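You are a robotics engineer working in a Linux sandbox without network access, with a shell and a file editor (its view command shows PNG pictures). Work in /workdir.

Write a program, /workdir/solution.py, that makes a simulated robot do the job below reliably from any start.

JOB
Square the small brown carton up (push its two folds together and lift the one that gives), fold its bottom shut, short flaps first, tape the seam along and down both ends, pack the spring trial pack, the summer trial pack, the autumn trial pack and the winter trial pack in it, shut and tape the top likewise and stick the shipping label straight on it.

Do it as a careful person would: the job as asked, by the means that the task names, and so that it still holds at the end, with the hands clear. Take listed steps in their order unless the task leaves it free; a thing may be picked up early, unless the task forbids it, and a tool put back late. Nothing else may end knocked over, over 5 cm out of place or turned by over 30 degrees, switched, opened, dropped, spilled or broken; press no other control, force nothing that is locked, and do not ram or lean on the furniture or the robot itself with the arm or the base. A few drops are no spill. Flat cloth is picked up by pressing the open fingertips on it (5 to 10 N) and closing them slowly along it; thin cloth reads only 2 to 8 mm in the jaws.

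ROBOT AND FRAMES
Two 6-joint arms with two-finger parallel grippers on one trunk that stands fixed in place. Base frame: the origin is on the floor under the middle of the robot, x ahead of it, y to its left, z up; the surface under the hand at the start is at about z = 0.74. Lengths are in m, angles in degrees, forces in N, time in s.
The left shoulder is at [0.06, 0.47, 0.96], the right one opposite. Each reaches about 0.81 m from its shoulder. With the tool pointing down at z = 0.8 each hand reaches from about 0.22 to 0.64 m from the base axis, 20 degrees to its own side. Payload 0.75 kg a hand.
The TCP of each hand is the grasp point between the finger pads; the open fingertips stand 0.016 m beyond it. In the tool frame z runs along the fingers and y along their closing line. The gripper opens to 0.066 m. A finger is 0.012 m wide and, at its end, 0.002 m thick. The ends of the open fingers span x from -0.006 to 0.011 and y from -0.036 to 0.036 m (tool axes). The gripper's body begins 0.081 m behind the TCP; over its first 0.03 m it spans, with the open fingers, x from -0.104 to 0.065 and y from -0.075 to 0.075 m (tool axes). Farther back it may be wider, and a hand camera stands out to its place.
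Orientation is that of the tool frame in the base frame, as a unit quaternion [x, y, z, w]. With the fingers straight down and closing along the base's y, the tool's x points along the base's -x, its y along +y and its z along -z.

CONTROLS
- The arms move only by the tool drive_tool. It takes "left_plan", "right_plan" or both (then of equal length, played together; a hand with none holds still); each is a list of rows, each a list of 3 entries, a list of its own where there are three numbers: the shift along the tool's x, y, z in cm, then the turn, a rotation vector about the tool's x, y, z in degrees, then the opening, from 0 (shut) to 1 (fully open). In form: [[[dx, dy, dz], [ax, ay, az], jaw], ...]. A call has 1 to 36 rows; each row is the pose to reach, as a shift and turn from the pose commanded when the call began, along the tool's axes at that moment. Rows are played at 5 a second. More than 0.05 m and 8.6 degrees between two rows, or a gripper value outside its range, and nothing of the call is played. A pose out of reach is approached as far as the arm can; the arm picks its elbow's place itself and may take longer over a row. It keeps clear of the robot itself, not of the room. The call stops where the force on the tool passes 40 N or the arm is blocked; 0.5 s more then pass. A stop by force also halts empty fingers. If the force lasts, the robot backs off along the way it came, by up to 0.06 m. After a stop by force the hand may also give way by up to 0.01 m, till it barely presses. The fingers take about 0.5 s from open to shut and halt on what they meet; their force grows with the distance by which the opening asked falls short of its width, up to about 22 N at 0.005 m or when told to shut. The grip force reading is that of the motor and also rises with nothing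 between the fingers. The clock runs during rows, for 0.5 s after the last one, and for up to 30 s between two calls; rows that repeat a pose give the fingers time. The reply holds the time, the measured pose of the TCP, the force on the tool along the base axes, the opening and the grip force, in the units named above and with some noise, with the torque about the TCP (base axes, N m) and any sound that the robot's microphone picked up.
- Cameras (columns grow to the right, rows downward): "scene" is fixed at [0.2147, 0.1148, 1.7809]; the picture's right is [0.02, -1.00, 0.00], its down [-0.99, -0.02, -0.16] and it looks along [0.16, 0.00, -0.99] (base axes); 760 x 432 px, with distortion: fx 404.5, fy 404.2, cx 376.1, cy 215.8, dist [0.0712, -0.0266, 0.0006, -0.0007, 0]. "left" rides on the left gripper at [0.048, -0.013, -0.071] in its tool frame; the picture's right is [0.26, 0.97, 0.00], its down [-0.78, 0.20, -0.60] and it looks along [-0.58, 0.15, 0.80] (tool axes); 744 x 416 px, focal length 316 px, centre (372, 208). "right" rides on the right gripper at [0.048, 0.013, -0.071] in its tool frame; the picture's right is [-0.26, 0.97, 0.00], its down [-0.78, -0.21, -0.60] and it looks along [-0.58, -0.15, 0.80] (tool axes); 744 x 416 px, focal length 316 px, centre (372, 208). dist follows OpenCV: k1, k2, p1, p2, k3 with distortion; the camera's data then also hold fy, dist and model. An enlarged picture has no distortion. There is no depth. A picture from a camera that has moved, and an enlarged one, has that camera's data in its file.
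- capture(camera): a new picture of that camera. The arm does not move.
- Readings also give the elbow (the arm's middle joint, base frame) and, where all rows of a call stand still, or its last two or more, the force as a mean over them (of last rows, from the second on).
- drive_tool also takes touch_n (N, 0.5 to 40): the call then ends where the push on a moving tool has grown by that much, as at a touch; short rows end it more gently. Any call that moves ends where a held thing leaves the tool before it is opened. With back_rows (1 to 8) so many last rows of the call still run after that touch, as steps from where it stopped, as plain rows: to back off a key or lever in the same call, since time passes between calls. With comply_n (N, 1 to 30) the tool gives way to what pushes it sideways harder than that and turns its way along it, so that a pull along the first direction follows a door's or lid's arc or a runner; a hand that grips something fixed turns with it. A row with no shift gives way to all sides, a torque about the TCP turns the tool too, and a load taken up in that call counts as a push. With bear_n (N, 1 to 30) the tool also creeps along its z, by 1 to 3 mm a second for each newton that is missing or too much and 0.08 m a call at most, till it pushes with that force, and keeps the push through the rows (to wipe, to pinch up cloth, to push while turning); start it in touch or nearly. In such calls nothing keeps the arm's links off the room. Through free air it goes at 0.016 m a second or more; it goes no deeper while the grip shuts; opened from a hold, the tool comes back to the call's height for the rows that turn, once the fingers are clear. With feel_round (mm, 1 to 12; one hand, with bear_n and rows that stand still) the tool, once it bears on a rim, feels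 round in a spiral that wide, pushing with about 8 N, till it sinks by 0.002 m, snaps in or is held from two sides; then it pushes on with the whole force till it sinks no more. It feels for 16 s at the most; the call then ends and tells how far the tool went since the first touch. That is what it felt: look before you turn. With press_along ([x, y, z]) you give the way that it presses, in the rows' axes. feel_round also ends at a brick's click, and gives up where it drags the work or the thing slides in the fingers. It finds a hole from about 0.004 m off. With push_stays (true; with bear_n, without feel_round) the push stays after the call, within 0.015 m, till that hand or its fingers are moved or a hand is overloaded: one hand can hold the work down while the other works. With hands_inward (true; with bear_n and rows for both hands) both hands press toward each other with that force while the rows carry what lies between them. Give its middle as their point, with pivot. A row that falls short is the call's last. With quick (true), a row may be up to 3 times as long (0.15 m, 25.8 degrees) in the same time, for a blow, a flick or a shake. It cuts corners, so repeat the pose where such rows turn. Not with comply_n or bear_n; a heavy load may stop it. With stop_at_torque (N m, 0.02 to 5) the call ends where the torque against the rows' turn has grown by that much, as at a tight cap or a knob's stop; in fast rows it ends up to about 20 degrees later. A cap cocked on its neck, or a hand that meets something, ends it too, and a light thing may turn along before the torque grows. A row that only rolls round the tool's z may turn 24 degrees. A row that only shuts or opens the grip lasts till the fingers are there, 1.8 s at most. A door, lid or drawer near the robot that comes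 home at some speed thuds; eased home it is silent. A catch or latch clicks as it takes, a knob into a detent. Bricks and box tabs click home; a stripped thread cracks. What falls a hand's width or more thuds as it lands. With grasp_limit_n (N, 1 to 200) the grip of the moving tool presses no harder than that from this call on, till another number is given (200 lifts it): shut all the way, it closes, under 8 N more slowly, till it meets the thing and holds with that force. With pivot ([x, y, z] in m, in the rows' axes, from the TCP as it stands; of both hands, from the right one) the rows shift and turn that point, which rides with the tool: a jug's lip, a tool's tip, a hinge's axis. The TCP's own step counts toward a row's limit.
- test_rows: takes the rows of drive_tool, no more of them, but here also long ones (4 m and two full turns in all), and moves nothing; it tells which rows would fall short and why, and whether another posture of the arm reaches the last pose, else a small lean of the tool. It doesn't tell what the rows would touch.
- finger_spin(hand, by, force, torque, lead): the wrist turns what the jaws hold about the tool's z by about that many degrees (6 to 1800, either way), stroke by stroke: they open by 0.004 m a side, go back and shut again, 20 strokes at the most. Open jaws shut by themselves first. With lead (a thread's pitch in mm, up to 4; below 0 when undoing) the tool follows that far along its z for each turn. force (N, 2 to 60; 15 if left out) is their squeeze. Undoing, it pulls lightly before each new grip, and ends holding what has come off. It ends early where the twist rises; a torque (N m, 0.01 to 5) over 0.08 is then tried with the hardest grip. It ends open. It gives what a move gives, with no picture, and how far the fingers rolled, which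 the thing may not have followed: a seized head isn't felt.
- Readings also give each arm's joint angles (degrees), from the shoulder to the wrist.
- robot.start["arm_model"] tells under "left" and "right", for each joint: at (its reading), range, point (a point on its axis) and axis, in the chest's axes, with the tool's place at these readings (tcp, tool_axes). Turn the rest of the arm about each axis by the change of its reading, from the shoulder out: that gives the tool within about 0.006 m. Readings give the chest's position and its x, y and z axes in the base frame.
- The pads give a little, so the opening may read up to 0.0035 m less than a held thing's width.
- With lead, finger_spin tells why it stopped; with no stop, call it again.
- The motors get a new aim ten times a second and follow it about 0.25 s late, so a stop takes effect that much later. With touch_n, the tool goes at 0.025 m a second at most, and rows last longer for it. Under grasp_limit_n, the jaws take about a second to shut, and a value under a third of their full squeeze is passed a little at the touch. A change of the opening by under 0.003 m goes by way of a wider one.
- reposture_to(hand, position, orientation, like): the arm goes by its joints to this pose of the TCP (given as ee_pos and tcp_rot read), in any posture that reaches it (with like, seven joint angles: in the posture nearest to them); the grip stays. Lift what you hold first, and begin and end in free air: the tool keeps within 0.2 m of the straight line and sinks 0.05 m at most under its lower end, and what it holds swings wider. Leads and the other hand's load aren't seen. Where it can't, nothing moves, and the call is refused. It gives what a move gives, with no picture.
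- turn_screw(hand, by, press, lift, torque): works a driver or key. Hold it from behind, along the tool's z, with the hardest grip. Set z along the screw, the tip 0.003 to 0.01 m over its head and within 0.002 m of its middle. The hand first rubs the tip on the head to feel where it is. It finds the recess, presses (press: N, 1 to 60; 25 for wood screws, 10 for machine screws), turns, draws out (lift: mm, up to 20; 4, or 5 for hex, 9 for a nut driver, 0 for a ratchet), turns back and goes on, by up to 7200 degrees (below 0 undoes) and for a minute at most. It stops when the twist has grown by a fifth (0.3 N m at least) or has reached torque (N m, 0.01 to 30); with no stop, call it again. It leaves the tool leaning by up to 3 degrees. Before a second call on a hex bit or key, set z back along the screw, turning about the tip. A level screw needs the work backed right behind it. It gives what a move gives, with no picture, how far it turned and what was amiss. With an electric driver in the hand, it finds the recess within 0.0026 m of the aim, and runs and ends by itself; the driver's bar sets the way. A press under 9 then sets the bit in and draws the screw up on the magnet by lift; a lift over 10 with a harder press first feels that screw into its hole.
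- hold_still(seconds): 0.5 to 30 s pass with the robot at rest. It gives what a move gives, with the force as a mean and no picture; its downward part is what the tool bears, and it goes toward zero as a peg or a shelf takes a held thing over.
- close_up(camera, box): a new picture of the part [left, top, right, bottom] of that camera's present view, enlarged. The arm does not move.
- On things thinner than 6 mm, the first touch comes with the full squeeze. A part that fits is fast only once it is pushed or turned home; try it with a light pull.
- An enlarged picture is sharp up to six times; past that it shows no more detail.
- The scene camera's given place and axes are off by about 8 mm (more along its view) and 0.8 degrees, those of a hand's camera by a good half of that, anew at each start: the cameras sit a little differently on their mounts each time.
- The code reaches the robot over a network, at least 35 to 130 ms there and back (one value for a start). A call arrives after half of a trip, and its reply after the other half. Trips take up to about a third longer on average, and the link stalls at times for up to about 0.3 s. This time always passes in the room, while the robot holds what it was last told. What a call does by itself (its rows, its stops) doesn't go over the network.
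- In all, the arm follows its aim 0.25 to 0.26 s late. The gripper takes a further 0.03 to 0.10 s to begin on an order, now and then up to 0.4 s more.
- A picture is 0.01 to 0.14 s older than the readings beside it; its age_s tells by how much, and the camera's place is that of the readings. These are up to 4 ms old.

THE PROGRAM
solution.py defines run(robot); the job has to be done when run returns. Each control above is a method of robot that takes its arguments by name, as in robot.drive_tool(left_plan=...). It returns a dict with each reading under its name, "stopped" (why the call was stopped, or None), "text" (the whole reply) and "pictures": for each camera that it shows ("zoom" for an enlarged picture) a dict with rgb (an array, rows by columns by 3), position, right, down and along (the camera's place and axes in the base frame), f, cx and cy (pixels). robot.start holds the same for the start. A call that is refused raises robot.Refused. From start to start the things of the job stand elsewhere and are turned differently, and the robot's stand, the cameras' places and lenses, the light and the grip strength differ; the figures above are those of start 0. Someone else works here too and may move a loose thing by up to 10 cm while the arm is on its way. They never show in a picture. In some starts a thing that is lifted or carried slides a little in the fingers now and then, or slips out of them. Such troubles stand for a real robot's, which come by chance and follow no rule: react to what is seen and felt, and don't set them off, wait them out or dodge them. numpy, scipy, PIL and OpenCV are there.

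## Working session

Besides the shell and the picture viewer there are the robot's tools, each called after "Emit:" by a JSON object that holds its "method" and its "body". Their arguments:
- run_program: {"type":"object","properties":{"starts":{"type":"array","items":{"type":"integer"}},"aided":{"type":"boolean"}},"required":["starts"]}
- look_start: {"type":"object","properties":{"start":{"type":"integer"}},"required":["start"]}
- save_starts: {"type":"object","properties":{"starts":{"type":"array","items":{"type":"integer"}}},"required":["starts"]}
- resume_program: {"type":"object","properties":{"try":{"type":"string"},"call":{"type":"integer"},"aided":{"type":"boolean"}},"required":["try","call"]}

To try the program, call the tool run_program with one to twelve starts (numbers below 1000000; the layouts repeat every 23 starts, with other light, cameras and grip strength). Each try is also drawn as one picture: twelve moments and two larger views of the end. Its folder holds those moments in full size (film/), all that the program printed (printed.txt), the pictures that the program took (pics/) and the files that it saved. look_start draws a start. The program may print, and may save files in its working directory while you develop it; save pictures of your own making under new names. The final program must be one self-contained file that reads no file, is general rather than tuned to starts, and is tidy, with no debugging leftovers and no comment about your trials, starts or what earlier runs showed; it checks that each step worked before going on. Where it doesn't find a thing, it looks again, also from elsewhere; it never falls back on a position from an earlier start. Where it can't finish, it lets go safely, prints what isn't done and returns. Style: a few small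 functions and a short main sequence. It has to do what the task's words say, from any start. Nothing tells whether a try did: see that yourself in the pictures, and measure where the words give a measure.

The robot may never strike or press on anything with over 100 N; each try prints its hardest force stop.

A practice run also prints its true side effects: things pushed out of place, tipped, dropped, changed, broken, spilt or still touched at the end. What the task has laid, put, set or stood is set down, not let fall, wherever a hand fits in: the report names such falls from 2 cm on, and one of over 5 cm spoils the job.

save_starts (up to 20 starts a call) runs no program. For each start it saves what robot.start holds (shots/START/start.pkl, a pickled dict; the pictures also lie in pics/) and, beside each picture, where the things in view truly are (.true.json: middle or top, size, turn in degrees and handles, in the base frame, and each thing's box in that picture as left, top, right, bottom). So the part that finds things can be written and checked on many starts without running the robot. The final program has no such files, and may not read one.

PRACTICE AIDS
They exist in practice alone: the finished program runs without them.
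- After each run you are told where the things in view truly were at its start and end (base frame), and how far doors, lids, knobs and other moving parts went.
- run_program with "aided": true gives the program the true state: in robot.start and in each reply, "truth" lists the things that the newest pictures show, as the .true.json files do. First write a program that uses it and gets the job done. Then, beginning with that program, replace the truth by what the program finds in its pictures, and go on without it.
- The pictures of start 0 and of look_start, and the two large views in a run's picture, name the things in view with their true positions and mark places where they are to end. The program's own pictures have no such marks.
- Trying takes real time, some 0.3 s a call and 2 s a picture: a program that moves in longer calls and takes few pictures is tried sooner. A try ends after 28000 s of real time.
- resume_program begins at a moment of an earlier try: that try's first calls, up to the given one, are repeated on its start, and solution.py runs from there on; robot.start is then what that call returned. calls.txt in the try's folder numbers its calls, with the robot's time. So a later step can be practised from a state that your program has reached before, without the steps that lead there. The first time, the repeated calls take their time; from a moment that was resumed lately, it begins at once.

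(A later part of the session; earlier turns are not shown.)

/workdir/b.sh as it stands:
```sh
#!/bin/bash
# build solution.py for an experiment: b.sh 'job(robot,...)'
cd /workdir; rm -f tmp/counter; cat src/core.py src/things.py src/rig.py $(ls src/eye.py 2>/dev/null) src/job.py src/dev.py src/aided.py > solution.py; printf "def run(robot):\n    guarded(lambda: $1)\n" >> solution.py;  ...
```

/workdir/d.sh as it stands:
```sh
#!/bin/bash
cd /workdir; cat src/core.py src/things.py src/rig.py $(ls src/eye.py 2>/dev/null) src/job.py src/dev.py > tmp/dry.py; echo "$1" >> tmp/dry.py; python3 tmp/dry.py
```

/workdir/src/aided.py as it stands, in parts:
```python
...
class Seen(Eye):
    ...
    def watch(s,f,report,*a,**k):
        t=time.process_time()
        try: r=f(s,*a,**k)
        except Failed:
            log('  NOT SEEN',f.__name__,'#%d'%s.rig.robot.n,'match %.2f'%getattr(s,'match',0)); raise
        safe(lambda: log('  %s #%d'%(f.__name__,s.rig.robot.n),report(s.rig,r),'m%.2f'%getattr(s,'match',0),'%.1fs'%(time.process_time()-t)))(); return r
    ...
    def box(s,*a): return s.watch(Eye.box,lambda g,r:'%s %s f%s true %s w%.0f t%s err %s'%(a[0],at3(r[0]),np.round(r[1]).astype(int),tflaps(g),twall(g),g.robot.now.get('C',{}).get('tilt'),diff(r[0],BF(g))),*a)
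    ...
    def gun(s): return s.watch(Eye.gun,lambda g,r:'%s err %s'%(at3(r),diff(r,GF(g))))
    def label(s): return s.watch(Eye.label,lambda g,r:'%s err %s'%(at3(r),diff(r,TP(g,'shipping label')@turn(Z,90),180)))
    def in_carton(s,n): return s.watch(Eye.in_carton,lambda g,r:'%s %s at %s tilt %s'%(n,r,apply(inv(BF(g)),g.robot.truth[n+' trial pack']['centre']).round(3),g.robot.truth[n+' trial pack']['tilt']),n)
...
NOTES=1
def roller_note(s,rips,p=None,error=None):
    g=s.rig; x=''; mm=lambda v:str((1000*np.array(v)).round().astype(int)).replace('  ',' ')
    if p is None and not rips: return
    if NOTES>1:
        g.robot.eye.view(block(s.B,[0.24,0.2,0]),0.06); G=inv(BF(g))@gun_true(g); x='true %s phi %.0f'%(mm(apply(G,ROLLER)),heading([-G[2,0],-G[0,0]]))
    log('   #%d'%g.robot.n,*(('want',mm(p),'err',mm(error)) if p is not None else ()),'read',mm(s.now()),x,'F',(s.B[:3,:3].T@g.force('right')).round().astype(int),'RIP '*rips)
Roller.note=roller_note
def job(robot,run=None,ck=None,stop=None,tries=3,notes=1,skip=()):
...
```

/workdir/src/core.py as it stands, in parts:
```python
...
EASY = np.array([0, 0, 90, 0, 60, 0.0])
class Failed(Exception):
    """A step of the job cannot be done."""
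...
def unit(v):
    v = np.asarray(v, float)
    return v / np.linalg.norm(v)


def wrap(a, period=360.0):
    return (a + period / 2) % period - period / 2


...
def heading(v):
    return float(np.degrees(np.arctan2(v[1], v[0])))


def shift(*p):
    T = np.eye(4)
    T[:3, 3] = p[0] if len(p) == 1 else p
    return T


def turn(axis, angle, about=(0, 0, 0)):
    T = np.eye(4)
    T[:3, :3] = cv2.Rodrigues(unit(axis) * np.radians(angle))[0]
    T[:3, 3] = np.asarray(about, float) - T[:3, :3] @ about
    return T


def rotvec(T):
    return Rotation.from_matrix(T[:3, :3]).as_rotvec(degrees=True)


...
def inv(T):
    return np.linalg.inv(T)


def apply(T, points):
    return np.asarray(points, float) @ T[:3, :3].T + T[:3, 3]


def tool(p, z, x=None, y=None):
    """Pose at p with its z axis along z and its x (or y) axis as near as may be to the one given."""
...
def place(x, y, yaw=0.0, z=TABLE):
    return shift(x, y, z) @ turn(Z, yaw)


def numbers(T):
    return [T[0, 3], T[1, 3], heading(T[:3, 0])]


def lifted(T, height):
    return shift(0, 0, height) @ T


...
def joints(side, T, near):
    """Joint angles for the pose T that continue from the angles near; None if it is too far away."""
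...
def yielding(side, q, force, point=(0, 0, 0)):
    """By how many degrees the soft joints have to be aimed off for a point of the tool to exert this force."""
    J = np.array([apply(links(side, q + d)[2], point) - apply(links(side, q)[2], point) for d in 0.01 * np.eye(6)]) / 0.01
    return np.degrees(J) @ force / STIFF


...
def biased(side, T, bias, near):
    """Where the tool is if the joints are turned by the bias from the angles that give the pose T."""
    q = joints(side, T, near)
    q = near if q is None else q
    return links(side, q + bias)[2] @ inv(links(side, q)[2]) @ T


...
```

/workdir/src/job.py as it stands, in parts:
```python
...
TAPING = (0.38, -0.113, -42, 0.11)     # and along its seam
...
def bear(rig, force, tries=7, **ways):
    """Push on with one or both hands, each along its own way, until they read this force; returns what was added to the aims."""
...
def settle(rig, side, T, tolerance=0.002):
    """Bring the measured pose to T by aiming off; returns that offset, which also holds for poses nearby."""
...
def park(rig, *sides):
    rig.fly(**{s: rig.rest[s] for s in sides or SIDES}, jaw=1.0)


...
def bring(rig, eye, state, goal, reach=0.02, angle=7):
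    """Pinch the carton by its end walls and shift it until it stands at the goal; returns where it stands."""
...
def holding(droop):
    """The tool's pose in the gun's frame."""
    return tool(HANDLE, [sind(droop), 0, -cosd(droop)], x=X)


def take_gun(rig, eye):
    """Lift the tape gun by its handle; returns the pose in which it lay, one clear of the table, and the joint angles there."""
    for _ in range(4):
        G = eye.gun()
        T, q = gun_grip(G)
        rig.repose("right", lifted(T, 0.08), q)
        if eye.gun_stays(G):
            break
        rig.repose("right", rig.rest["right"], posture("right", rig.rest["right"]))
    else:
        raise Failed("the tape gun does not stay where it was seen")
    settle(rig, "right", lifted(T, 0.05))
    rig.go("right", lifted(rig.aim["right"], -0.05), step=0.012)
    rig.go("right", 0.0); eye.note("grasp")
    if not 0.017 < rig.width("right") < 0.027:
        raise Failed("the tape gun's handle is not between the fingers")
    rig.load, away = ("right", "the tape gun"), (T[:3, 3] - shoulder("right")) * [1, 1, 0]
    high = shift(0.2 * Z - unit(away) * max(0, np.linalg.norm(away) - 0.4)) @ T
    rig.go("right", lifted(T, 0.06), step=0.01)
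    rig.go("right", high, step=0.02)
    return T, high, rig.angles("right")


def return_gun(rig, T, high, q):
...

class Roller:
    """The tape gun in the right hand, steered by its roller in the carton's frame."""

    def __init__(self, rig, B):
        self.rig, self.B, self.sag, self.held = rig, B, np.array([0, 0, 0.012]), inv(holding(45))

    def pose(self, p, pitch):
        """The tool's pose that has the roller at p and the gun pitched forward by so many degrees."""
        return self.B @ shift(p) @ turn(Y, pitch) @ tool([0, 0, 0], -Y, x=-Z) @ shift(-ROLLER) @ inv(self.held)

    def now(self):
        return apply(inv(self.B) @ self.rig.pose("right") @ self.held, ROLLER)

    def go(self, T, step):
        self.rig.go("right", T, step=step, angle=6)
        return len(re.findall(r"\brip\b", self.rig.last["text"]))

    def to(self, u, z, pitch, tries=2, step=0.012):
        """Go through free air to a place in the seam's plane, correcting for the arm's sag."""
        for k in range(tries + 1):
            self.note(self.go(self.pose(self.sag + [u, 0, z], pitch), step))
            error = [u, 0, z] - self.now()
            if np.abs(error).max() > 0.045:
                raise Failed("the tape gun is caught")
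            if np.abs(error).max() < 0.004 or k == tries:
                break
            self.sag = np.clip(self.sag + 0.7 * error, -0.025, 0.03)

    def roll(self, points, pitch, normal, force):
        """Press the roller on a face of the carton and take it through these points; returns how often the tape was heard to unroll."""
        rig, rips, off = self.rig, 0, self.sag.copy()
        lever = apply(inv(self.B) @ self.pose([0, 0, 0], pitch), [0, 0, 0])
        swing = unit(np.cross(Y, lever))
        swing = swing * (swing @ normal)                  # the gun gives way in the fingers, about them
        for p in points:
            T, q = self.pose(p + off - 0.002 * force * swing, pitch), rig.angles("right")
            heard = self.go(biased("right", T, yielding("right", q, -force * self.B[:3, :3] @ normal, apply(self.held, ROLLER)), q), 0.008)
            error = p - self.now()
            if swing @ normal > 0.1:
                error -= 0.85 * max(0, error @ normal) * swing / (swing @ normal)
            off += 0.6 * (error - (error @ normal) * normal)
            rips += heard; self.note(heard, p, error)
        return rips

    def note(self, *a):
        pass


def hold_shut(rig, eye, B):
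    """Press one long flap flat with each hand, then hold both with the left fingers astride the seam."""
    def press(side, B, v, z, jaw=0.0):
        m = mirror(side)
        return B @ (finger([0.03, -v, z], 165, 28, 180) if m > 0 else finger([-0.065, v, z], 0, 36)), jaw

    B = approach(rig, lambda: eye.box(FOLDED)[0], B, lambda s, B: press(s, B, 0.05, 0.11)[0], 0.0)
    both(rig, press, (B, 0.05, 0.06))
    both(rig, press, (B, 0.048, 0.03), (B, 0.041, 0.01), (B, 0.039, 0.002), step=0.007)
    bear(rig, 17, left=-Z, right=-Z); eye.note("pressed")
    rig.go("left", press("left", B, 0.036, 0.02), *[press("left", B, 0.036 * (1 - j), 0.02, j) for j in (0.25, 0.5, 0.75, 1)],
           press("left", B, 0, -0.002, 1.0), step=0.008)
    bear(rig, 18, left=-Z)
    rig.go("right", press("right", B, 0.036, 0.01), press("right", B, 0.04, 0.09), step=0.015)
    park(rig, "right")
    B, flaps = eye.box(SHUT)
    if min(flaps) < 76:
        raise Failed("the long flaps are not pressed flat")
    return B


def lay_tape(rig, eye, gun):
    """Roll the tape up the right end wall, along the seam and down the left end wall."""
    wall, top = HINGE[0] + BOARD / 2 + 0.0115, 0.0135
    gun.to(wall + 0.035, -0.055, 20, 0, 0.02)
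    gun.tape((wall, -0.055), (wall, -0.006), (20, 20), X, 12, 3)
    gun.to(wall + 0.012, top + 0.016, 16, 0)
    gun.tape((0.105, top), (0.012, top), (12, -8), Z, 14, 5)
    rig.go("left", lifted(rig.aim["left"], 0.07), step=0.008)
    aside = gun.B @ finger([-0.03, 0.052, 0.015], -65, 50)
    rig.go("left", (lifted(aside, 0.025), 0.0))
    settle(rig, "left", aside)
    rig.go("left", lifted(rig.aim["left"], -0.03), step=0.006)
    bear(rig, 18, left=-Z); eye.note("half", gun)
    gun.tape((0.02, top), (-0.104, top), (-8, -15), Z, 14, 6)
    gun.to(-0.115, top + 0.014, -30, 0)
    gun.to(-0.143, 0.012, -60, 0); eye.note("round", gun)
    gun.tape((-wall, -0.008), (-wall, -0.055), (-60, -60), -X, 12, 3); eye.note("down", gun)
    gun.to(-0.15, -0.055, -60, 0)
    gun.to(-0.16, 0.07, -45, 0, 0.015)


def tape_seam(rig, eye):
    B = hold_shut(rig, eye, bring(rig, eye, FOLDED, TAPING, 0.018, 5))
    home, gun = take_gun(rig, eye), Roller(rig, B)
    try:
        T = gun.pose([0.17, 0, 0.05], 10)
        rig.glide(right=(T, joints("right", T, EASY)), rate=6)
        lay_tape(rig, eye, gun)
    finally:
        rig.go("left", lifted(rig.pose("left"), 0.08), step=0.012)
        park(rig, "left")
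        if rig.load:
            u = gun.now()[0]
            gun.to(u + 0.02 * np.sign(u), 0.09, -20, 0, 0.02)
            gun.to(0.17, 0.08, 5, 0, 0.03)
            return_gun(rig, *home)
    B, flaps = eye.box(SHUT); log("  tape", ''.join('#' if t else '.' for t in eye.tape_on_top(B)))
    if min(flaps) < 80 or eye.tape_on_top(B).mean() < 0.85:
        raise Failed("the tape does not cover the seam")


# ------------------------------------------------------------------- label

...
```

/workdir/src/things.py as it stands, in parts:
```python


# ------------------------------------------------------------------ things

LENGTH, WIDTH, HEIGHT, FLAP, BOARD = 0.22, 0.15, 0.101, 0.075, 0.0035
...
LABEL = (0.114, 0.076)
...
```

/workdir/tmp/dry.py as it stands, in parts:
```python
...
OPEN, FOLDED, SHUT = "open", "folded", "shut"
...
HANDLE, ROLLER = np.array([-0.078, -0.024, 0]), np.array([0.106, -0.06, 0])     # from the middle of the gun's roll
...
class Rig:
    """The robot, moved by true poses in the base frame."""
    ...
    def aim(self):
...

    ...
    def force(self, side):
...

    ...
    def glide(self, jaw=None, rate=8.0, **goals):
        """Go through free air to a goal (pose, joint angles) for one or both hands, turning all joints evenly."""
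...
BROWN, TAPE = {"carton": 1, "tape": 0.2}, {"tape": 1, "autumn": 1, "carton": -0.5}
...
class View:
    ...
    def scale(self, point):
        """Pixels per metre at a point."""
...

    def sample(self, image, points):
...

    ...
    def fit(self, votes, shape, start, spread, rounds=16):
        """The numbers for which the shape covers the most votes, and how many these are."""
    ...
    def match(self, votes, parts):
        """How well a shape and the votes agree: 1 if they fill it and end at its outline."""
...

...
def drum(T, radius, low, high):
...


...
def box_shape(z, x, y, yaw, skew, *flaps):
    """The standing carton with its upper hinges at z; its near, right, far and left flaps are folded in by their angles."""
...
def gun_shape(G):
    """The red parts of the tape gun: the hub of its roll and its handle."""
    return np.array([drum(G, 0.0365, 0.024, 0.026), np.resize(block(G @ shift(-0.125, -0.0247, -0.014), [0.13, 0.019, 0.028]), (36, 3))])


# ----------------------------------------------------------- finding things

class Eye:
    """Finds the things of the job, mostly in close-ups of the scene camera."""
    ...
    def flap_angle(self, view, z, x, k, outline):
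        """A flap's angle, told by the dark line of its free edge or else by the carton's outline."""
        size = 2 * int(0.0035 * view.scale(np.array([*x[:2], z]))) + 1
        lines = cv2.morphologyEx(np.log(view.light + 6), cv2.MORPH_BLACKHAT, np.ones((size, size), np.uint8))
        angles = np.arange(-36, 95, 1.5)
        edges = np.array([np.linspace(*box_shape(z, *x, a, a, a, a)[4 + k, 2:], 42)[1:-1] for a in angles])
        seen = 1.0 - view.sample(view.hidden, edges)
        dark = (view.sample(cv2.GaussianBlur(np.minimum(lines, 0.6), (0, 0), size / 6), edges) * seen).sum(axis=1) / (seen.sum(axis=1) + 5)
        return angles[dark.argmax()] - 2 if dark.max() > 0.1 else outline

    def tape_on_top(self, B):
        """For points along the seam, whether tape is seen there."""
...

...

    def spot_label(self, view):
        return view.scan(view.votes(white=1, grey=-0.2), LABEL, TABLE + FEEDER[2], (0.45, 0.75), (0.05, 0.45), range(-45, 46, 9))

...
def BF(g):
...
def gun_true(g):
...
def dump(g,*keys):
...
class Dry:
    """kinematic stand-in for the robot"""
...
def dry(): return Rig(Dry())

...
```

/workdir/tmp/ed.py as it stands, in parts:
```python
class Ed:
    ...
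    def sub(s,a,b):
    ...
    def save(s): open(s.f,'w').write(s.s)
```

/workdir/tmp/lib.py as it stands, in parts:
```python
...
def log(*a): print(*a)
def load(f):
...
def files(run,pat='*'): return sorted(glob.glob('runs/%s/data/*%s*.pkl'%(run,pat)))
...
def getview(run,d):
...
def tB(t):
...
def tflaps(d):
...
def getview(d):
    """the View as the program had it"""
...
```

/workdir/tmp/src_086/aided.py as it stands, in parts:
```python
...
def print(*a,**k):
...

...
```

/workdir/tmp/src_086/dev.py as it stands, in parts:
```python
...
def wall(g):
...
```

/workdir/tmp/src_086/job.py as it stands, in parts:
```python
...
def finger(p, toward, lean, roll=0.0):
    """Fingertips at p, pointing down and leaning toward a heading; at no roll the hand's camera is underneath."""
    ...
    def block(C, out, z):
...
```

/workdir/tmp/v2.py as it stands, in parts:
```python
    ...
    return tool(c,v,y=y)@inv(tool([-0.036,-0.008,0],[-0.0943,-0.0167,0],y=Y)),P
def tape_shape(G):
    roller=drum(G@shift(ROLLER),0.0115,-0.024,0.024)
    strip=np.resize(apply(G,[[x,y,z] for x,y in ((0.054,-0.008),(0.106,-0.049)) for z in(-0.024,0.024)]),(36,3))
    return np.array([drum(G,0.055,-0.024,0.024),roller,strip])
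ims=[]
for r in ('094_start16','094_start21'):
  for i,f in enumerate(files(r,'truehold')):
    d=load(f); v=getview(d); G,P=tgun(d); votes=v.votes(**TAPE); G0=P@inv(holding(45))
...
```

View /workdir/tmp/a.png

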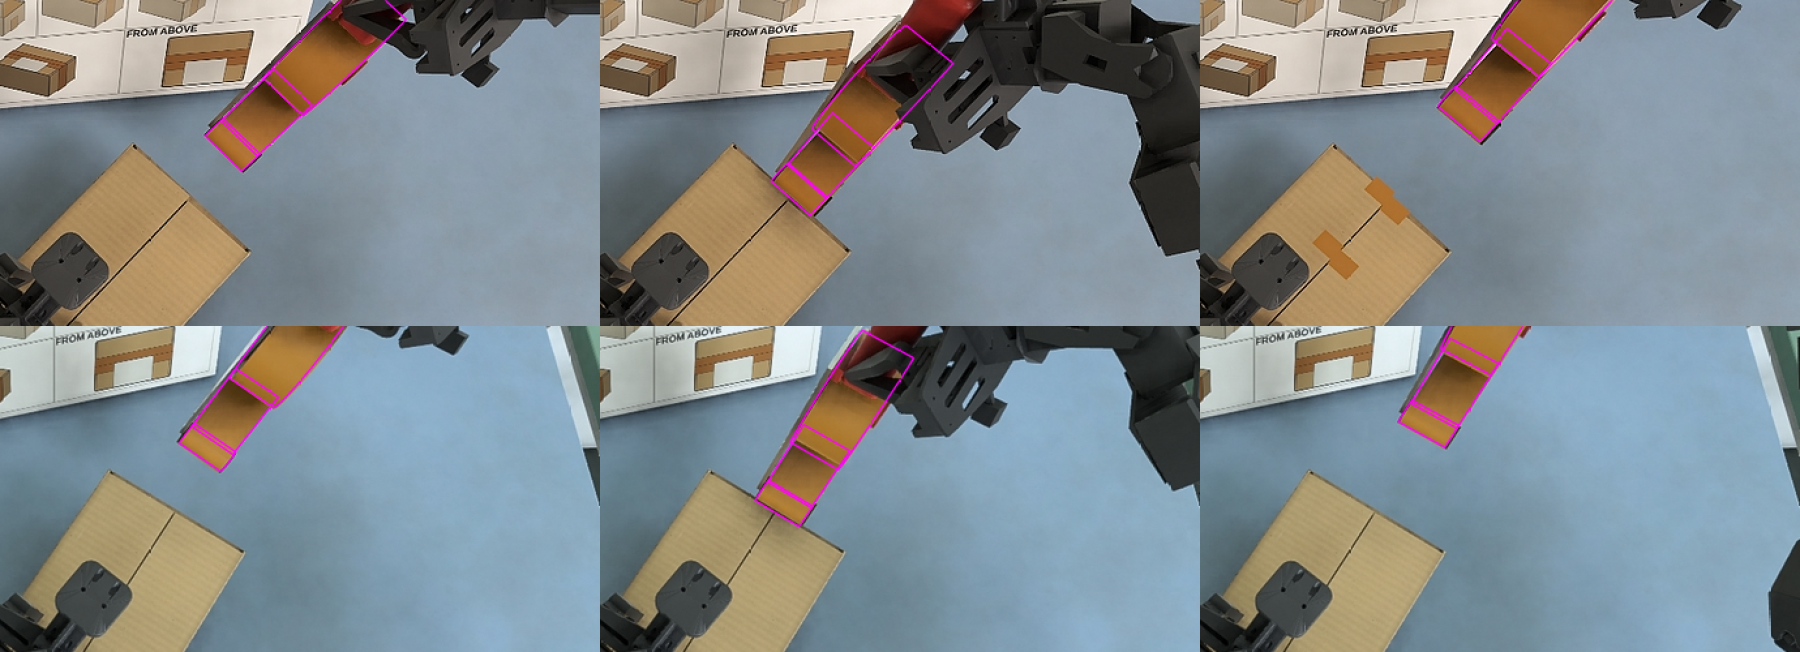

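```bash
cd /workdir && cat tmp/ed.py && cat > tmp/e1.py <<'E'
exec(open('/workdir/tmp/ed.py').read())
s=open('src/job.py').read()
a=s.index('class Roller:'); b=s.index('def hold_shut(')
s=s[:a]+'''class Roller:
    """The tape gun in the right hand, steered by its roller in the carton's frame."""

    def __init__(self, rig, B):
        self.rig, self.B, self.held = rig, B, inv(holding(45)) @ shift(0.004, 0, 0)
        self.sag, self.off = np.array([0, 0, 0.012]), np.zeros(3)         # how far to aim off: in free air, and on the carton
        self.stuck = 0                                                    # lengths of tape heard to unroll since it last tore

    def pose(self, p, pitch):
        """The tool's pose that has the roller at p and the gun pitched forward by so many degrees."""
        return self.B @ shift(p) @ turn(Y, pitch) @ tool([0, 0, 0], -Y, x=-Z) @ shift(-ROLLER) @ inv(self.held)

    def now(self):
        return apply(inv(self.B) @ self.rig.pose("right") @ self.held, ROLLER)

    def go(self, T, step):
        self.rig.go("right", T, step=step, angle=6)
        for sound in re.findall(r"\\b(?:rip|snap)\\b", self.rig.last["text"]):
            self.stuck = self.stuck + 1 if sound == "rip" else 0

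    def to(self, u, z, pitch, tries=0, step=0.012):
        """Go through free air to a place in the seam's plane, correcting for the arm's sag."""
        for k in range(tries + 1):
            self.go(self.pose(self.sag + [u, 0, z], pitch), step); self.note()
            error = [u, 0, z] - self.now()
            if np.abs(error).max() > 0.05:
                raise Failed("the tape gun is caught")
            if np.abs(error).max() < 0.004 or k == tries:
                break
            self.sag = np.clip(self.sag + 0.7 * error, -0.025, 0.03)
        self.off = self.sag.copy()

    def press(self, p, pitch, normal, force):
        """Roll to the point p on a face of the carton, pressing on that face."""
        rig, q = self.rig, self.rig.angles("right")
        swing = unit(np.cross(Y, apply(inv(self.B) @ self.pose([0, 0, 0], pitch), [0, 0, 0])))
        swing = swing * (swing @ normal)                  # the gun gives way in the fingers, about them
        T = self.pose(p + self.off - 0.002 * force * swing, pitch)
        self.go(biased("right", T, yielding("right", q, -force * self.B[:3, :3] @ normal, apply(self.held, ROLLER)), q), 0.008)
        error = p - self.now()
        if normal @ Z:                                    # the top's height tells how far the gun stands out of the hand
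            self.held = self.held @ shift(-np.clip(0.5 * error[2], -0.003, 0.003) * X)
        else:
            error -= 0.85 * max(0, error @ normal) * swing / (swing @ normal)
        self.off += 0.6 * (error - (error @ normal) * normal); self.note(p, error)

    def tape(self, normal, pitch, turns, lengths, least=0):
        """Roll to and fro between these places on a face, ever harder, until so many lengths of tape have stuck."""
        for k, (a, b) in enumerate(zip(turns, turns[1:])):
            for t in np.linspace(a, b, 2 + int(abs(b - a) / 0.011)):
                self.press(np.array([t, 0, 0.0135] if normal @ Z else [0.125 * normal[0], 0, t]), pitch, normal, 11 + 2 * k)
                if self.stuck >= lengths:
                    return
            if least and self.stuck >= least and b < a:
                return
        raise Failed("the tape does not stick")

    def note(self, *a):
        pass


'''+s[b:]
a=s.index('def lay_tape('); b=s.index('# ------------------------------------------------------------------- label')
s=s[:a]+'''def lay_tape(rig, eye, gun):
    """Roll the tape up the right end wall, along the seam and down the left end wall."""
    gun.to(0.155, -0.02, 30, step=0.02)
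    gun.to(0.141, -0.054, 30, 1)
    gun.tape(X, 30, (-0.054, 0, -0.06, 0), 3)
    gun.stuck = 0
    gun.to(0.142, -0.008, 28)
    gun.to(0.135, 0.028, 15)
    gun.to(0.1, 0.028, -10, 1)
    gun.tape(Z, -10, (0.1, 0.012, 0.104, 0.012), 12, 5)
    rig.go("left", lifted(rig.aim["left"], 0.07), step=0.008)
    aside = gun.B @ finger([-0.03, 0.052, 0.015], -65, 50)
    rig.go("left", (lifted(aside, 0.025), 0.0))
    settle(rig, "left", aside)
    rig.go("left", lifted(rig.aim["left"], -0.03), step=0.006)
    bear(rig, 18, left=-Z); eye.note("half", gun)
    gun.tape(Z, -10, (0.008, -0.106, 0.106, -0.108), 12)
    gun.stuck = 0
    gun.to(-0.112, 0.028, -30)
    gun.to(-0.143, 0.012, -62)
    gun.to(-0.141, -0.012, -62, 1); eye.note("round", gun)
    gun.tape(-X, -62, (-0.012, -0.058, 0.002, -0.064), 3); eye.note("down", gun)
    gun.to(-0.15, gun.now()[2], -62)
    gun.to(-0.16, 0.07, -45, step=0.015)


def tape_seam(rig, eye):
    B = hold_shut(rig, eye, bring(rig, eye, FOLDED, TAPING, 0.018, 5))
    home, gun = take_gun(rig, eye), Roller(rig, B)
    try:
        T = gun.pose([0.17, 0, 0.05], 10)
        rig.glide(right=(T, joints("right", T, EASY)), rate=6)
        gun.held = inv(rig.pose("right")) @ eye.held_gun(rig.pose("right") @ gun.held)
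        lay_tape(rig, eye, gun)
    finally:
        rig.go("left", lifted(rig.pose("left"), 0.08), step=0.012)
        park(rig, "left")
        if rig.load:
            u = gun.now()[0]
            gun.to(u + 0.02 * np.sign(u), 0.09, -20, step=0.02)
            gun.to(0.17, 0.07, 5, step=0.03)
            return_gun(rig, *home)
    B, flaps = eye.box(SHUT); log("  tape", ''.join('#' if t else '.' for t in eye.tape_on_top(B)))
    if min(flaps) < 80 or eye.tape_on_top(B).mean() < 0.9:
        raise Failed("the tape does not cover the seam")


'''+s[b:]
s=s.replace('''    rig.go("right", lifted(rig.aim["right"], -0.05), step=0.012)
    rig.go("right", 0.0)''','''    rig.go("right", lifted(rig.aim["right"], -0.045), step=0.012)
    settle(rig, "right", T)
    rig.go("right", 0.0)''')
open('src/job.py','w').write(s)
Ed('eye').sub('''# ----------------------------------------------------------- finding things''','''def tape_shape(G):
    """The tape on the gun: its roll, the gun's roller and the stretch between them."""
    stretch = apply(G, [[x, y, z] for x, y in ((0.054, -0.008), (0.106, -0.049)) for z in (-0.024, 0.024)])
    return np.array([drum(G, 0.055, -0.024, 0.024), drum(G @ shift(ROLLER), 0.0115, -0.024, 0.024), np.resize(stretch, (36, 3))])


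# ----------------------------------------------------------- finding things''').sub('''(36, 3))])


def tape_shape''','''(36, 3))])


def tape_shape''').sub('''    def spot_label(''','''    def held_gun(self, G):
        """The frame of the gun, which is held near G but may have turned and slid in the fingers."""
        def frame(swing, pitch, aside):
            return G @ shift(0, 0, aside) @ turn(Y, swing, HANDLE) @ turn(Z, pitch, HANDLE)

        view = self.view(tape_shape(G))
        votes = view.votes(**TAPE)
        H = frame(*view.fit(votes, lambda *x: tape_shape(frame(*x)), [4, 0, 0], [7, 1.5, 0.006])[0]); self.match = view.match(votes, tape_shape(H))
        if view.match(votes, tape_shape(H)) < 0.65:
            raise Failed("the tape gun does not sit well in the hand")
        return H

    def spot_label(''').save()
s=open('src/aided.py').read()
a=s.index('def roller_note'); b=s.index('Roller.note=')
s=s[:a]+'''def roller_note(s,p=None,error=None):
    g=s.rig; x=''; mm=lambda v:re.sub(' +',' ',str((1000*np.array(v)).round().astype(int)))
    rip='rip' in re.findall(r'\\w+',g.last['text'])
    if NOTES<2 and not rip: return
    if NOTES>2 and g.robot.truth:
        g.robot.eye.view(block(s.B,[0.24,0.2,0]),0.06); G=inv(BF(g))@gun_true(g); x='true %s phi %.0f'%(mm(apply(G,ROLLER)),heading([-G[2,0],-G[0,0]]))
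    log('   #%d'%g.robot.n,*(('want',mm(p),'err',mm(error)) if p is not None else ()),'read',mm(s.now()),x,'F',(s.B[:3,:3].T@g.force('right')).round().astype(int),'RIP %d'%s.stuck if rip else '')
'''+s[b:]
s=s.replace('''    def label(s):''','''    def held_gun(s,G): return s.watch(Eye.held_gun,lambda g,r:'moved %s %s err %s'%((1000*(apply(inv(G)@r,ROLLER)-ROLLER)).round(),rotvec(inv(G)@r).round(1),(1000*(apply(inv(s.standing)@r,ROLLER)-apply(inv(BF(g))@gun_true(g),ROLLER))).round()),G)
    def label(s):''')
open('src/aided.py','w').write(s)
E
python3 tmp/e1.py; cat > tmp/v3.py <<'E'
exec(open('/workdir/tmp/lib.py').read())
from concurrent.futures import ProcessPoolExecutor
def one(f):
    d=load(f)
    if 'C' not in d['now'] and 'C inside' not in d['now']: return
    v=getview(d); B=d['eye']['standing']; tf=tflaps(d); T=tB(d['now']); z=T[2,3]
    flaps=[tf[0],tf[1],tf[2],tf[3]]; votes=v.votes(**BROWN)
    if abs(wrap(heading(T[:3,0])-heading(B[:3,0])))>90: return
    x=v.fit(votes,lambda *p:box_shape(z,*p,*flaps),[*numbers(T),0],[.006,.006,2,3],10)[0]
    size = 2 * int(0.0035 * v.scale(np.array([*x[:2], z]))) + 1
    lines = cv2.morphologyEx(np.log(v.light + 6), cv2.MORPH_BLACKHAT, np.ones((size, size), np.uint8))
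    angles = np.arange(-36, 95, 1.5); out=[]
    for k in(0,2):
        edges = np.array([np.linspace(*box_shape(z, *x, a, a, a, a)[4 + k, 2:], 42)[1:-1] for a in angles])
        seen = 1.0 - v.sample(v.hidden, edges)
        dark = (v.sample(cv2.GaussianBlur(np.minimum(lines, 0.6), (0, 0), size / 6), edges) * seen).sum(axis=1) / (seen.sum(axis=1) + 5)
        out.append((f,k,tf[k],dark))
    return out
fs=[f for r in ('089_start1','089_start10','089_start13','094_start16','094_start21','094_start1') for f in files(r,'_box_')]
with ProcessPoolExecutor(8) as ex: R=[o for r in ex.map(one,fs) if r for o in r]
pickle.dump(R,open('tmp/dark.pkl','wb'))
angles = np.arange(-36, 95, 1.5)
for f,k,t,dark in R:
    near=np.abs(angles-2-t)<8
    if dark[~near].max()>0.6*dark[near].max(): print(f[5:],k,'true',t,'own %.2f'%dark[near].max(),'other %.2f at %.0f'%(dark[~near].max(),angles[~near][dark[~near].argmax()]-2))
print(len(R))
E
nproc; python3 tmp/v3.py
```

```text
class Ed:
    def __init__(s,name): s.f='/workdir/src/%s.py'%name; s.s=open(s.f).read()
    def sub(s,a,b):
        assert s.s.count(a)==1,(s.s.count(a),a)
        s.s=s.s.replace(a,b); return s
    def cut(s,a,b,new):
        assert s.s.count(a)==1,(s.s.count(a),a)
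        i=s.s.index(a); j=s.s.index(b,i) if b else len(s.s)
        s.s=s.s[:i]+new+s.s[j:]; return s
    def save(s): open(s.f,'w').write(s.s)
2
089_start1/data/0235_box_zoom.pkl 0 true 90 own 0.05 other 0.05 at 6
089_start1/data/0235_box_zoom.pkl 2 true 90 own 0.01 other 0.04 at 1
089_start1/data/0325_box_zoom.pkl 0 true 89 own 0.04 other 0.04 at 6
089_start1/data/0325_box_zoom.pkl 2 true 90 own 0.02 other 0.04 at 1
089_start1/data/0425_box_zoom.pkl 0 true 90 own 0.06 other 0.05 at 4
089_start1/data/0425_box_zoom.pkl 2 true 90 own 0.01 other 0.04 at 2
089_start10/data/0221_box_zoom.pkl 0 true 1 own 0.00 other 0.04 at -38
089_start10/data/0221_box_zoom.pkl 2 true -1 own 0.00 other 0.07 at 34
089_start10/data/0239_box_zoom.pkl 0 true 38 own 0.11 other 0.08 at 76
089_start10/data/0239_box_zoom.pkl 2 true 38 own 0.13 other 0.08 at 4
089_start10/data/0240_box_zoom.pkl 0 true 38 own 0.10 other 0.09 at 78
089_start10/data/0240_box_zoom.pkl 2 true 38 own 0.13 other 0.08 at 4
089_start10/data/0249_box_zoom.pkl 0 true 38 own 0.01 other 0.03 at -16
089_start10/data/0251_box_zoom.pkl 0 true 38 own 0.01 other 0.02 at -10
089_start10/data/0251_box_zoom.pkl 2 true 37 own 0.14 other 0.11 at 56
089_start10/data/0263_box_zoom.pkl 0 true 90 own 0.03 other 0.03 at -18
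089_start10/data/0263_box_zoom.pkl 2 true 90 own 0.03 other 0.10 at -0
089_start10/data/0270_box_zoom.pkl 0 true 52 own 0.04 other 0.07 at -16
089_start10/data/0272_box_zoom.pkl 0 true 52 own 0.01 other 0.01 at 67
089_start10/data/0272_box_zoom.pkl 2 true 52 own 0.00 other 0.01 at 78
089_start10/data/0279_box_zoom.pkl 0 true 52 own 0.05 other 0.08 at 31
089_start10/data/0281_box_zoom.pkl 0 true 52 own 0.05 other 0.08 at 31
089_start10/data/0290_box_zoom.pkl 0 true 89 own 0.05 other 0.04 at -18
089_start10/data/0290_box_zoom.pkl 2 true 90 own 0.05 other 0.09 at 2
089_start10/data/0310_box_zoom.pkl 0 true 52 own 0.03 other 0.07 at -18
089_start10/data/0310_box_zoom.pkl 2 true 52 own 0.13 other 0.09 at 66
089_start10/data/0312_box_zoom.pkl 0 true 52 own 0.00 other 0.02 at 85
089_start10/data/0312_box_zoom.pkl 2 true 52 own 0.00 other 0.02 at 90
089_start10/data/0319_box_zoom.pkl 0 true 52 own 0.06 other 0.09 at 32
089_start10/data/0321_box_zoom.pkl 0 true 52 own 0.07 other 0.09 at 31
089_start10/data/0330_box_zoom.pkl 0 true 89 own 0.02 other 0.02 at -17
089_start10/data/0330_box_zoom.pkl 2 true 90 own 0.02 other 0.09 at -0
094_start16/data/0191_box_zoom.pkl 0 true 38 own 0.20 other 0.14 at -14
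094_start16/data/0194_box_zoom.pkl 0 true 38 own 0.22 other 0.14 at -14
094_start16/data/0214_box_zoom.pkl 0 true 90 own 0.03 other 0.04 at 2
094_start16/data/0214_box_zoom.pkl 2 true 89 own 0.01 other 0.03 at 7
094_start21/data/0191_box_zoom.pkl 0 true 38 own 0.14 other 0.13 at -20
094_start21/data/0192_box_zoom.pkl 0 true 38 own 0.12 other 0.13 at -16
094_start21/data/0194_box_zoom.pkl 0 true 38 own 0.16 other 0.13 at -20
094_start21/data/0203_box_zoom.pkl 2 true 38 own 0.03 other 0.05 at 73
094_start21/data/0217_box_zoom.pkl 0 true 90 own 0.01 other 0.04 at 7
094_start21/data/0217_box_zoom.pkl 2 true 90 own 0.03 other 0.03 at 2
094_start1/data/0214_box_zoom.pkl 0 true 90 own 0.05 other 0.05 at 6
094_start1/data/0214_box_zoom.pkl 2 true 90 own 0.01 other 0.03 at 1
138
```

```bash
cd /workdir && python3 - <<'E'
exec(open('/workdir/tmp/ed.py').read())
Ed('eye').sub('''        return angles[dark.argmax()] - 2 if''','''        dark *= 1 - np.abs(angles - outline) / 150
        return angles[dark.argmax()] - 2 if''').save()
E
cat > tmp/d1.py <<'E'
g=dry()
class E:
    def note(s,*a): pass
for x,z in((0.38,0.917),(0.43,0.917),(0.38,0.845),(0.43,0.845)):
    print('==',x,z)
    B=place(x,-0.113,-42,z); gun=Roller(g,B); T=gun.pose([0.17,0,0.05],10)
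    g=Rig(Dry({'left':B@finger([-0.065,0,0],0,36),'right':T})); gun=Roller(g,B)
    def tape(normal,pitch,turns,lengths,least=0):
        for t in turns[:2]:
            gun.off=gun.sag.copy(); h=gun.held
            gun.press(np.array([t, 0, 0.0135] if normal @ Z else [0.125 * normal[0], 0, t]), pitch, normal, 13); gun.held=h
    gun.tape=tape
    lay_tape(g,E(),gun)
    gun.to(-0.18,0.09,-20); gun.to(0.17,0.07,5)
E
./d.sh "$(cat tmp/d1.py)" | awk '/==/{print} / r m/{printf "%s %s %s | ", $4,$5,$6} /LIMIT/{print}'
```

```text
== 0.38 0.917
m43 f3 e68 | m44 f2 e71 | m44 f1 e78 | m45 f1 e78 | m49 f1 e75 | m47 f1 e72 | m49 f2 e73 | m60 f5 e77 | m71 f1 e90 | m72 f2 e93 | m73 f1 e95 | m69 f2 e90 | m56 f4 e77 | m30 f3 e56 | m29 f1 e57 | m30 f1 e61 | m32 f1 e68 | m26 f2 e59 | m28 f3 e46 | m38 f3 e49 | m47 f3 e56 | m57 f3 e64 | == 0.43 0.917
m30 f3 e46 | m31 f3 e49 | m33 f1 e59 | m34 f1 e60 | m39 f2 e57 | m35 f1 e52 | m37 f2 e54 | m49 f4 e61 | m63 f1 e80 | m64 f2 e84 | m66 f1 e87 | m64 f2 e85 | m57 f4 e74 | m31 f3 e58 | m31 f1 e60 | m31 f1 e63 | m33 f1 e69 | m28 f2 e62 | m29 f3 e48 | m42 f4 e49 | m50 f3 e53 | m42 f4 e44 | == 0.38 0.845
m41 f4 e78 | m40 f2 e79 | m39 f1 e84 | m40 f1 e85 | m44 f1 e85 | m44 f1 e82 | m46 f2 e83 | m59 f7 e89 | m70 f1 e99 | m70 f3 e99 | m71 f1 e99 | m67 f2 e99 | m57 f4 e89 | m26 f4 e63 | m25 f1 e64 | m25 f1 e66 | m25 f1 e73 | m21 f2 e63 | m23 f2 e63 | m43 f3 e65 | m58 f3 e75 | m60 f3 e80 | == 0.43 0.845
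m30 f3 e58 | m30 f2 e60 | m30 f1 e67 | m30 f1 e68 | m35 f1 e69 | m34 f1 e64 | m36 f2 e66 | m49 f6 e75 | m62 f1 e93 | m62 f2 e96 | m65 f1 e99 | m63 f2 e97 | m56 f5 e87 | m27 f3 e66 | m26 f1 e66 | m26 f1 e68 | m26 f1 e75 | m22 f2 e66 | m24 f2 e64 | m43 f4 e66 | m57 f3 e72 | m50 f3 e65 | 
```

```bash
cd /workdir && ./b.sh 'job(robot)'
```

```text
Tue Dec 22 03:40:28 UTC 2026
```

Emit:
{"method": "run_program", "body": {"starts": [232,233,234,235,236,237,239,240,241,245,247,252], "aided": true}}

```text
start 232: the program ran to its end; ended at 1186 s after 705 calls; force stops 0; side effects: none; picture: runs/095_start232/film.png
truly, at the start (base frame, m): small brown carton middle [0.4, -0.045, 0.742], turned -90.0 degrees; spring trial pack middle [0.426, 0.154, 0.76], turned 113.0 degrees; small brown carton inside top [0.355, -0.045, 0.818], turned -90.0 degrees; summer trial pack middle [0.271, 0.159, 0.76], turned -18.0 degrees; autumn trial pack middle [0.437, 0.348, 0.76], turned -51.0 degrees; winter trial pack middle [0.578, 0.106, 0.76], turned -167.0 degrees; shipping label middle [0.555, 0.23, 0.815], turned -90.0 degrees; small brown carton left bottom flap middle [0.315, -0.01, 0.748], turned to 0.0 degrees (shut 90.0, open 0.0); small brown carton left wall middle [0.4, -0.01, 0.748], turned to 2.0 degrees (shut 90.0, open 0.0); small brown carton front bottom flap middle [0.311, -0.045, 0.742], turned to 0.0 degrees (shut 90.0, open 0.0); small brown carton left top flap middle [0.485, -0.01, 0.748], turned to 0.0 degrees (shut 90.0, open 0.0); small brown carton back bottom flap middle [0.311, -0.195, 0.751], turned to 0.0 degrees (shut 90.0, open 0.0); small brown carton back wall middle [0.4, -0.195, 0.751], turned to 178.0 degrees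 (shut 90.0, open 0.0); small brown carton front top flap middle [0.489, -0.045, 0.742], turned to 0.0 degrees (shut 90.0, open 0.0); small brown carton back top flap middle [0.489, -0.195, 0.751], turned to 0.0 degrees (shut 90.0, open 0.0); label feeder middle [0.581, 0.23, 0.777], turned -90.0 degrees
truly, at the end (base frame, m): small brown carton middle [0.428, -0.076, 0.792], turned -42.0 degrees; winter trial pack middle [0.345, -0.091, 0.807], turned 48.0 degrees; shipping label middle [0.4, -0.118, 0.845], turned -132.0 degrees; red tape gun middle [0.419, -0.468, 0.769], turned 13.0 degrees; small brown carton back top flap middle [0.353, -0.163, 0.843], turned to 89.9 degrees (shut 90.0, open 0.0); small brown carton back wall middle [0.327, -0.191, 0.792], turned to 90.7 degrees (shut 90.0, open 0.0); small brown carton right top flap middle [0.432, -0.183, 0.839], turned to 89.9 degrees (shut 90.0, open 0.0); small brown carton right wall middle [0.461, -0.208, 0.792], turned to 89.3 degrees (shut 90.0, open 0.0); small brown carton left top flap middle [0.323, -0.084, 0.839], turned to 89.9 degrees (shut 90.0, open 0.0); small brown carton front top flap middle [0.403, -0.104, 0.843], turned to 90.2 degrees (shut 90.0, open 0.0); small brown carton back bottom flap middle [0.353, -0.163, 0.742], turned to 90.0 degrees (shut 90.0, open 0.0); small brown carton left wall middle [0.294, -0.059, 0.792], turned to 89.3 degrees (shut 90.0, open 0.0)
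truly, parts that move: small brown carton left bottom flap turns from 90 (shut) to 0 (open) degrees: 0 at the start, -6.5 to 104.5 on the way, 89.7 at the end; small brown carton left wall turns from 90 (shut) to 0 (open) degrees: 2 at the start, 2 to 135 on the way, 89.3 at the end; small brown carton front bottom flap turns from 90 (shut) to 0 (open) degrees: 0 at the start, 0 to 90.3 on the way, 89.7 at the end; small brown carton left top flap turns from 90 (shut) to 0 (open) degrees: 0 at the start, 0 to 98.1 on the way, 89.9 at the end; small brown carton back bottom flap turns from 90 (shut) to 0 (open) degrees: 0 at the start, 0 to 90.3 on the way, 90 at the end; small brown carton back wall turns from 90 (shut) to 0 (open) degrees: 178 at the start, 45 to 178 on the way, 90.7 at the end; small brown carton front top flap turns from 90 (shut) to 0 (open) degrees: 0 at the start, -39.8 to 90.3 on the way, 90.2 at the end; small brown carton back top flap turns from 90 (shut) to 0 (open) degrees: 0 at the start, -13.9 to 90.3 on the way, 89.9 at the end
tape seam: the tape does not stick
The label lies 0.5 degrees off the carton's length.

start 233: the program ran to its end; ended at 229 s after 122 calls; force stops 0; side effects: none; picture: runs/095_start233/film.png
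truly, at the start (base frame, m): small brown carton middle [0.499, -0.096, 0.742], turned -93.0 degrees; spring trial pack middle [0.444, 0.108, 0.76], turned -13.0 degrees; small brown carton inside top [0.454, -0.094, 0.818], turned -93.0 degrees; summer trial pack middle [0.333, 0.234, 0.76], turned -126.0 degrees; autumn trial pack middle [0.416, 0.394, 0.76], turned -137.0 degrees; winter trial pack middle [0.555, 0.07, 0.76], turned 83.0 degrees; shipping label middle [0.565, 0.259, 0.815], turned -80.0 degrees; small brown carton left bottom flap middle [0.415, -0.057, 0.748], turned to 0.0 degrees (shut 90.0, open 0.0); small brown carton front bottom flap middle [0.41, -0.091, 0.742], turned to 0.0 degrees (shut 90.0, open 0.0); label feeder middle [0.59, 0.264, 0.777], turned -80.0 degrees; small brown carton left wall middle [0.5, -0.061, 0.748], turned to 2.0 degrees (shut 90.0, open 0.0); small brown carton back bottom flap middle [0.402, -0.241, 0.751], turned to 0.0 degrees (shut 90.0, open 0.0); small brown carton back wall middle [0.491, -0.246, 0.751], turned to 178.0 degrees (shut 90.0, open 0.0); small brown carton left top flap middle [0.585, -0.065, 0.748], turned to 0.0 degrees (shut 90.0, open 0.0); small brown carton front top flap middle [0.587, -0.1, 0.742], turned to 0.0 degrees (shut 90.0, open 0.0); small brown carton back top flap middle [0.58, -0.25, 0.751], turned to 0.0 degrees (shut 90.0, open 0.0)
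truly, at the end (base frame, m): small brown carton middle [0.499, -0.096, 0.742], turned -93.0 degrees; spring trial pack middle [0.554, 0.415, 0.76], turned 90.0 degrees; small brown carton inside top [0.454, -0.094, 0.818], turned -93.0 degrees; summer trial pack middle [0.333, 0.234, 0.76], turned -126.0 degrees; autumn trial pack middle [0.416, 0.394, 0.76], turned -137.0 degrees; winter trial pack middle [0.291, 0.38, 0.76], turned 120.0 degrees; shipping label middle [0.565, 0.259, 0.815], turned -80.0 degrees; red tape gun middle [0.455, -0.478, 0.769], turned 28.0 degrees; small brown carton back bottom flap middle [0.402, -0.241, 0.751], turned to 0.0 degrees (shut 90.0, open 0.0); label feeder middle [0.59, 0.264, 0.777], turned -80.0 degrees
truly, parts that move: small brown carton left bottom flap turns from 90 (shut) to 0 (open) degrees: 0 at the start, 0 to 0 on the way, 0 at the end; small brown carton front bottom flap turns from 90 (shut) to 0 (open) degrees: 0 at the start, 0 to 0 on the way, 0 at the end; small brown carton left wall turns from 90 (shut) to 0 (open) degrees: 2 at the start, 2 to 2 on the way, 2 at the end; small brown carton back bottom flap turns from 90 (shut) to 0 (open) degrees: 0 at the start, 0 to 0 on the way, 0 at the end; small brown carton back wall turns from 90 (shut) to 0 (open) degrees: 178 at the start, 178 to 178 on the way, 178 at the end; small brown carton left top flap turns from 90 (shut) to 0 (open) degrees: 0 at the start, 0 to 0 on the way, 0 at the end; small brown carton front top flap turns from 90 (shut) to 0 (open) degrees: 0 at the start, 0 to 0 on the way, 0 at the end; small brown carton back top flap turns from 90 (shut) to 0 (open) degrees: 0 at the start, 0 to 0 on the way, 0 at the end
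square up: a pose is out of reach
square up: a pose is out of reach
square up: a pose is out of reach

start 234: the program ran to its end; ended at 773 s after 436 calls; force stops 0; side effects: none; picture: runs/095_start234/film.png
truly, at the start (base frame, m): small brown carton middle [0.45, -0.101, 0.742], turned -91.0 degrees; spring trial pack middle [0.393, 0.392, 0.76], turned 35.0 degrees; small brown carton inside top [0.406, -0.1, 0.818], turned -91.0 degrees; summer trial pack middle [0.362, 0.263, 0.76], turned -177.0 degrees; autumn trial pack middle [0.472, 0.203, 0.76], turned 2.0 degrees; winter trial pack middle [0.36, 0.132, 0.76], turned -140.0 degrees; shipping label middle [0.604, 0.239, 0.815], turned -70.0 degrees; small brown carton left bottom flap middle [0.366, -0.064, 0.748], turned to 0.0 degrees (shut 90.0, open 0.0); small brown carton front bottom flap middle [0.361, -0.099, 0.742], turned to 0.0 degrees (shut 90.0, open 0.0); small brown carton left wall middle [0.451, -0.066, 0.748], turned to 2.0 degrees (shut 90.0, open 0.0); small brown carton back bottom flap middle [0.359, -0.249, 0.751], turned to 0.0 degrees (shut 90.0, open 0.0); small brown carton left top flap middle [0.536, -0.067, 0.748], turned to 0.0 degrees (shut 90.0, open 0.0); label feeder middle [0.629, 0.248, 0.777], turned -70.0 degrees; small brown carton front top flap middle [0.539, -0.102, 0.742], turned to 0.0 degrees (shut 90.0, open 0.0); small brown carton back wall middle [0.448, -0.251, 0.751], turned to 178.0 degrees (shut 90.0, open 0.0); small brown carton back top flap middle [0.537, -0.252, 0.751], turned to 0.0 degrees (shut 90.0, open 0.0)
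truly, at the end (base frame, m): small brown carton middle [0.42, 0.033, 0.792], turned -89.0 degrees; spring trial pack middle [0.352, -0.029, 0.767], turned -179.0 degrees; small brown carton inside top [0.343, 0.032, 0.748], turned -89.0 degrees; summer trial pack middle [0.362, 0.263, 0.76], turned -177.0 degrees; autumn trial pack middle [0.534, 0.416, 0.76], turned 90.0 degrees; winter trial pack middle [0.453, 0.276, 0.76], turned -180.0 degrees; shipping label middle [0.604, 0.239, 0.815], turned -70.0 degrees; small brown carton left top flap middle [0.341, 0.14, 0.877], turned to 0.5 degrees (shut 90.0, open 0.0); red tape gun middle [0.496, -0.462, 0.769], turned -29.0 degrees; small brown carton left wall middle [0.341, 0.14, 0.792], turned to 87.4 degrees (shut 90.0, open 0.0); small brown carton right top flap middle [0.345, -0.083, 0.877], turned to -0.0 degrees (shut 90.0, open 0.0); small brown carton back top flap middle [0.266, 0.024, 0.881], turned to -1.3 degrees (shut 90.0, open 0.0); small brown carton right wall middle [0.345, -0.083, 0.792], turned to 87.4 degrees (shut 90.0, open 0.0); small brown carton left bottom flap middle [0.344, 0.102, 0.745], turned to 89.7 degrees (shut 90.0, open 0.0)
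truly, parts that move: small brown carton left bottom flap turns from 90 (shut) to 0 (open) degrees: 0 at the start, -4.1 to 105.3 on the way, 89.7 at the end; small brown carton front bottom flap turns from 90 (shut) to 0 (open) degrees: 0 at the start, -1.5 to 90.3 on the way, 90 at the end; small brown carton left wall turns from 90 (shut) to 0 (open) degrees: 2 at the start, 2 to 135 on the way, 87.4 at the end; small brown carton back bottom flap turns from 90 (shut) to 0 (open) degrees: 0 at the start, -1.2 to 90.3 on the way, 90 at the end; small brown carton left top flap turns from 90 (shut) to 0 (open) degrees: 0 at the start, -0.6 to 6 on the way, 0.5 at the end; small brown carton front top flap turns from 90 (shut) to 0 (open) degrees: 0 at the start, -50.5 to 7.4 on the way, -24 at the end; small brown carton back wall turns from 90 (shut) to 0 (open) degrees: 178 at the start, 45 to 178 on the way, 92.6 at the end; small brown carton back top flap turns from 90 (shut) to 0 (open) degrees: 0 at the start, -3.9 to 11.3 on the way, -1.3 at the end
pack: a finger has come down on the summer pack
pack: a finger has come down on the summer pack
pack: a finger has come down on the summer pack

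start 235: the program ran to its end; ended at 1072 s after 647 calls; force stops 1, the hardest at 40 N; side effects: none; picture: runs/095_start235/film.png
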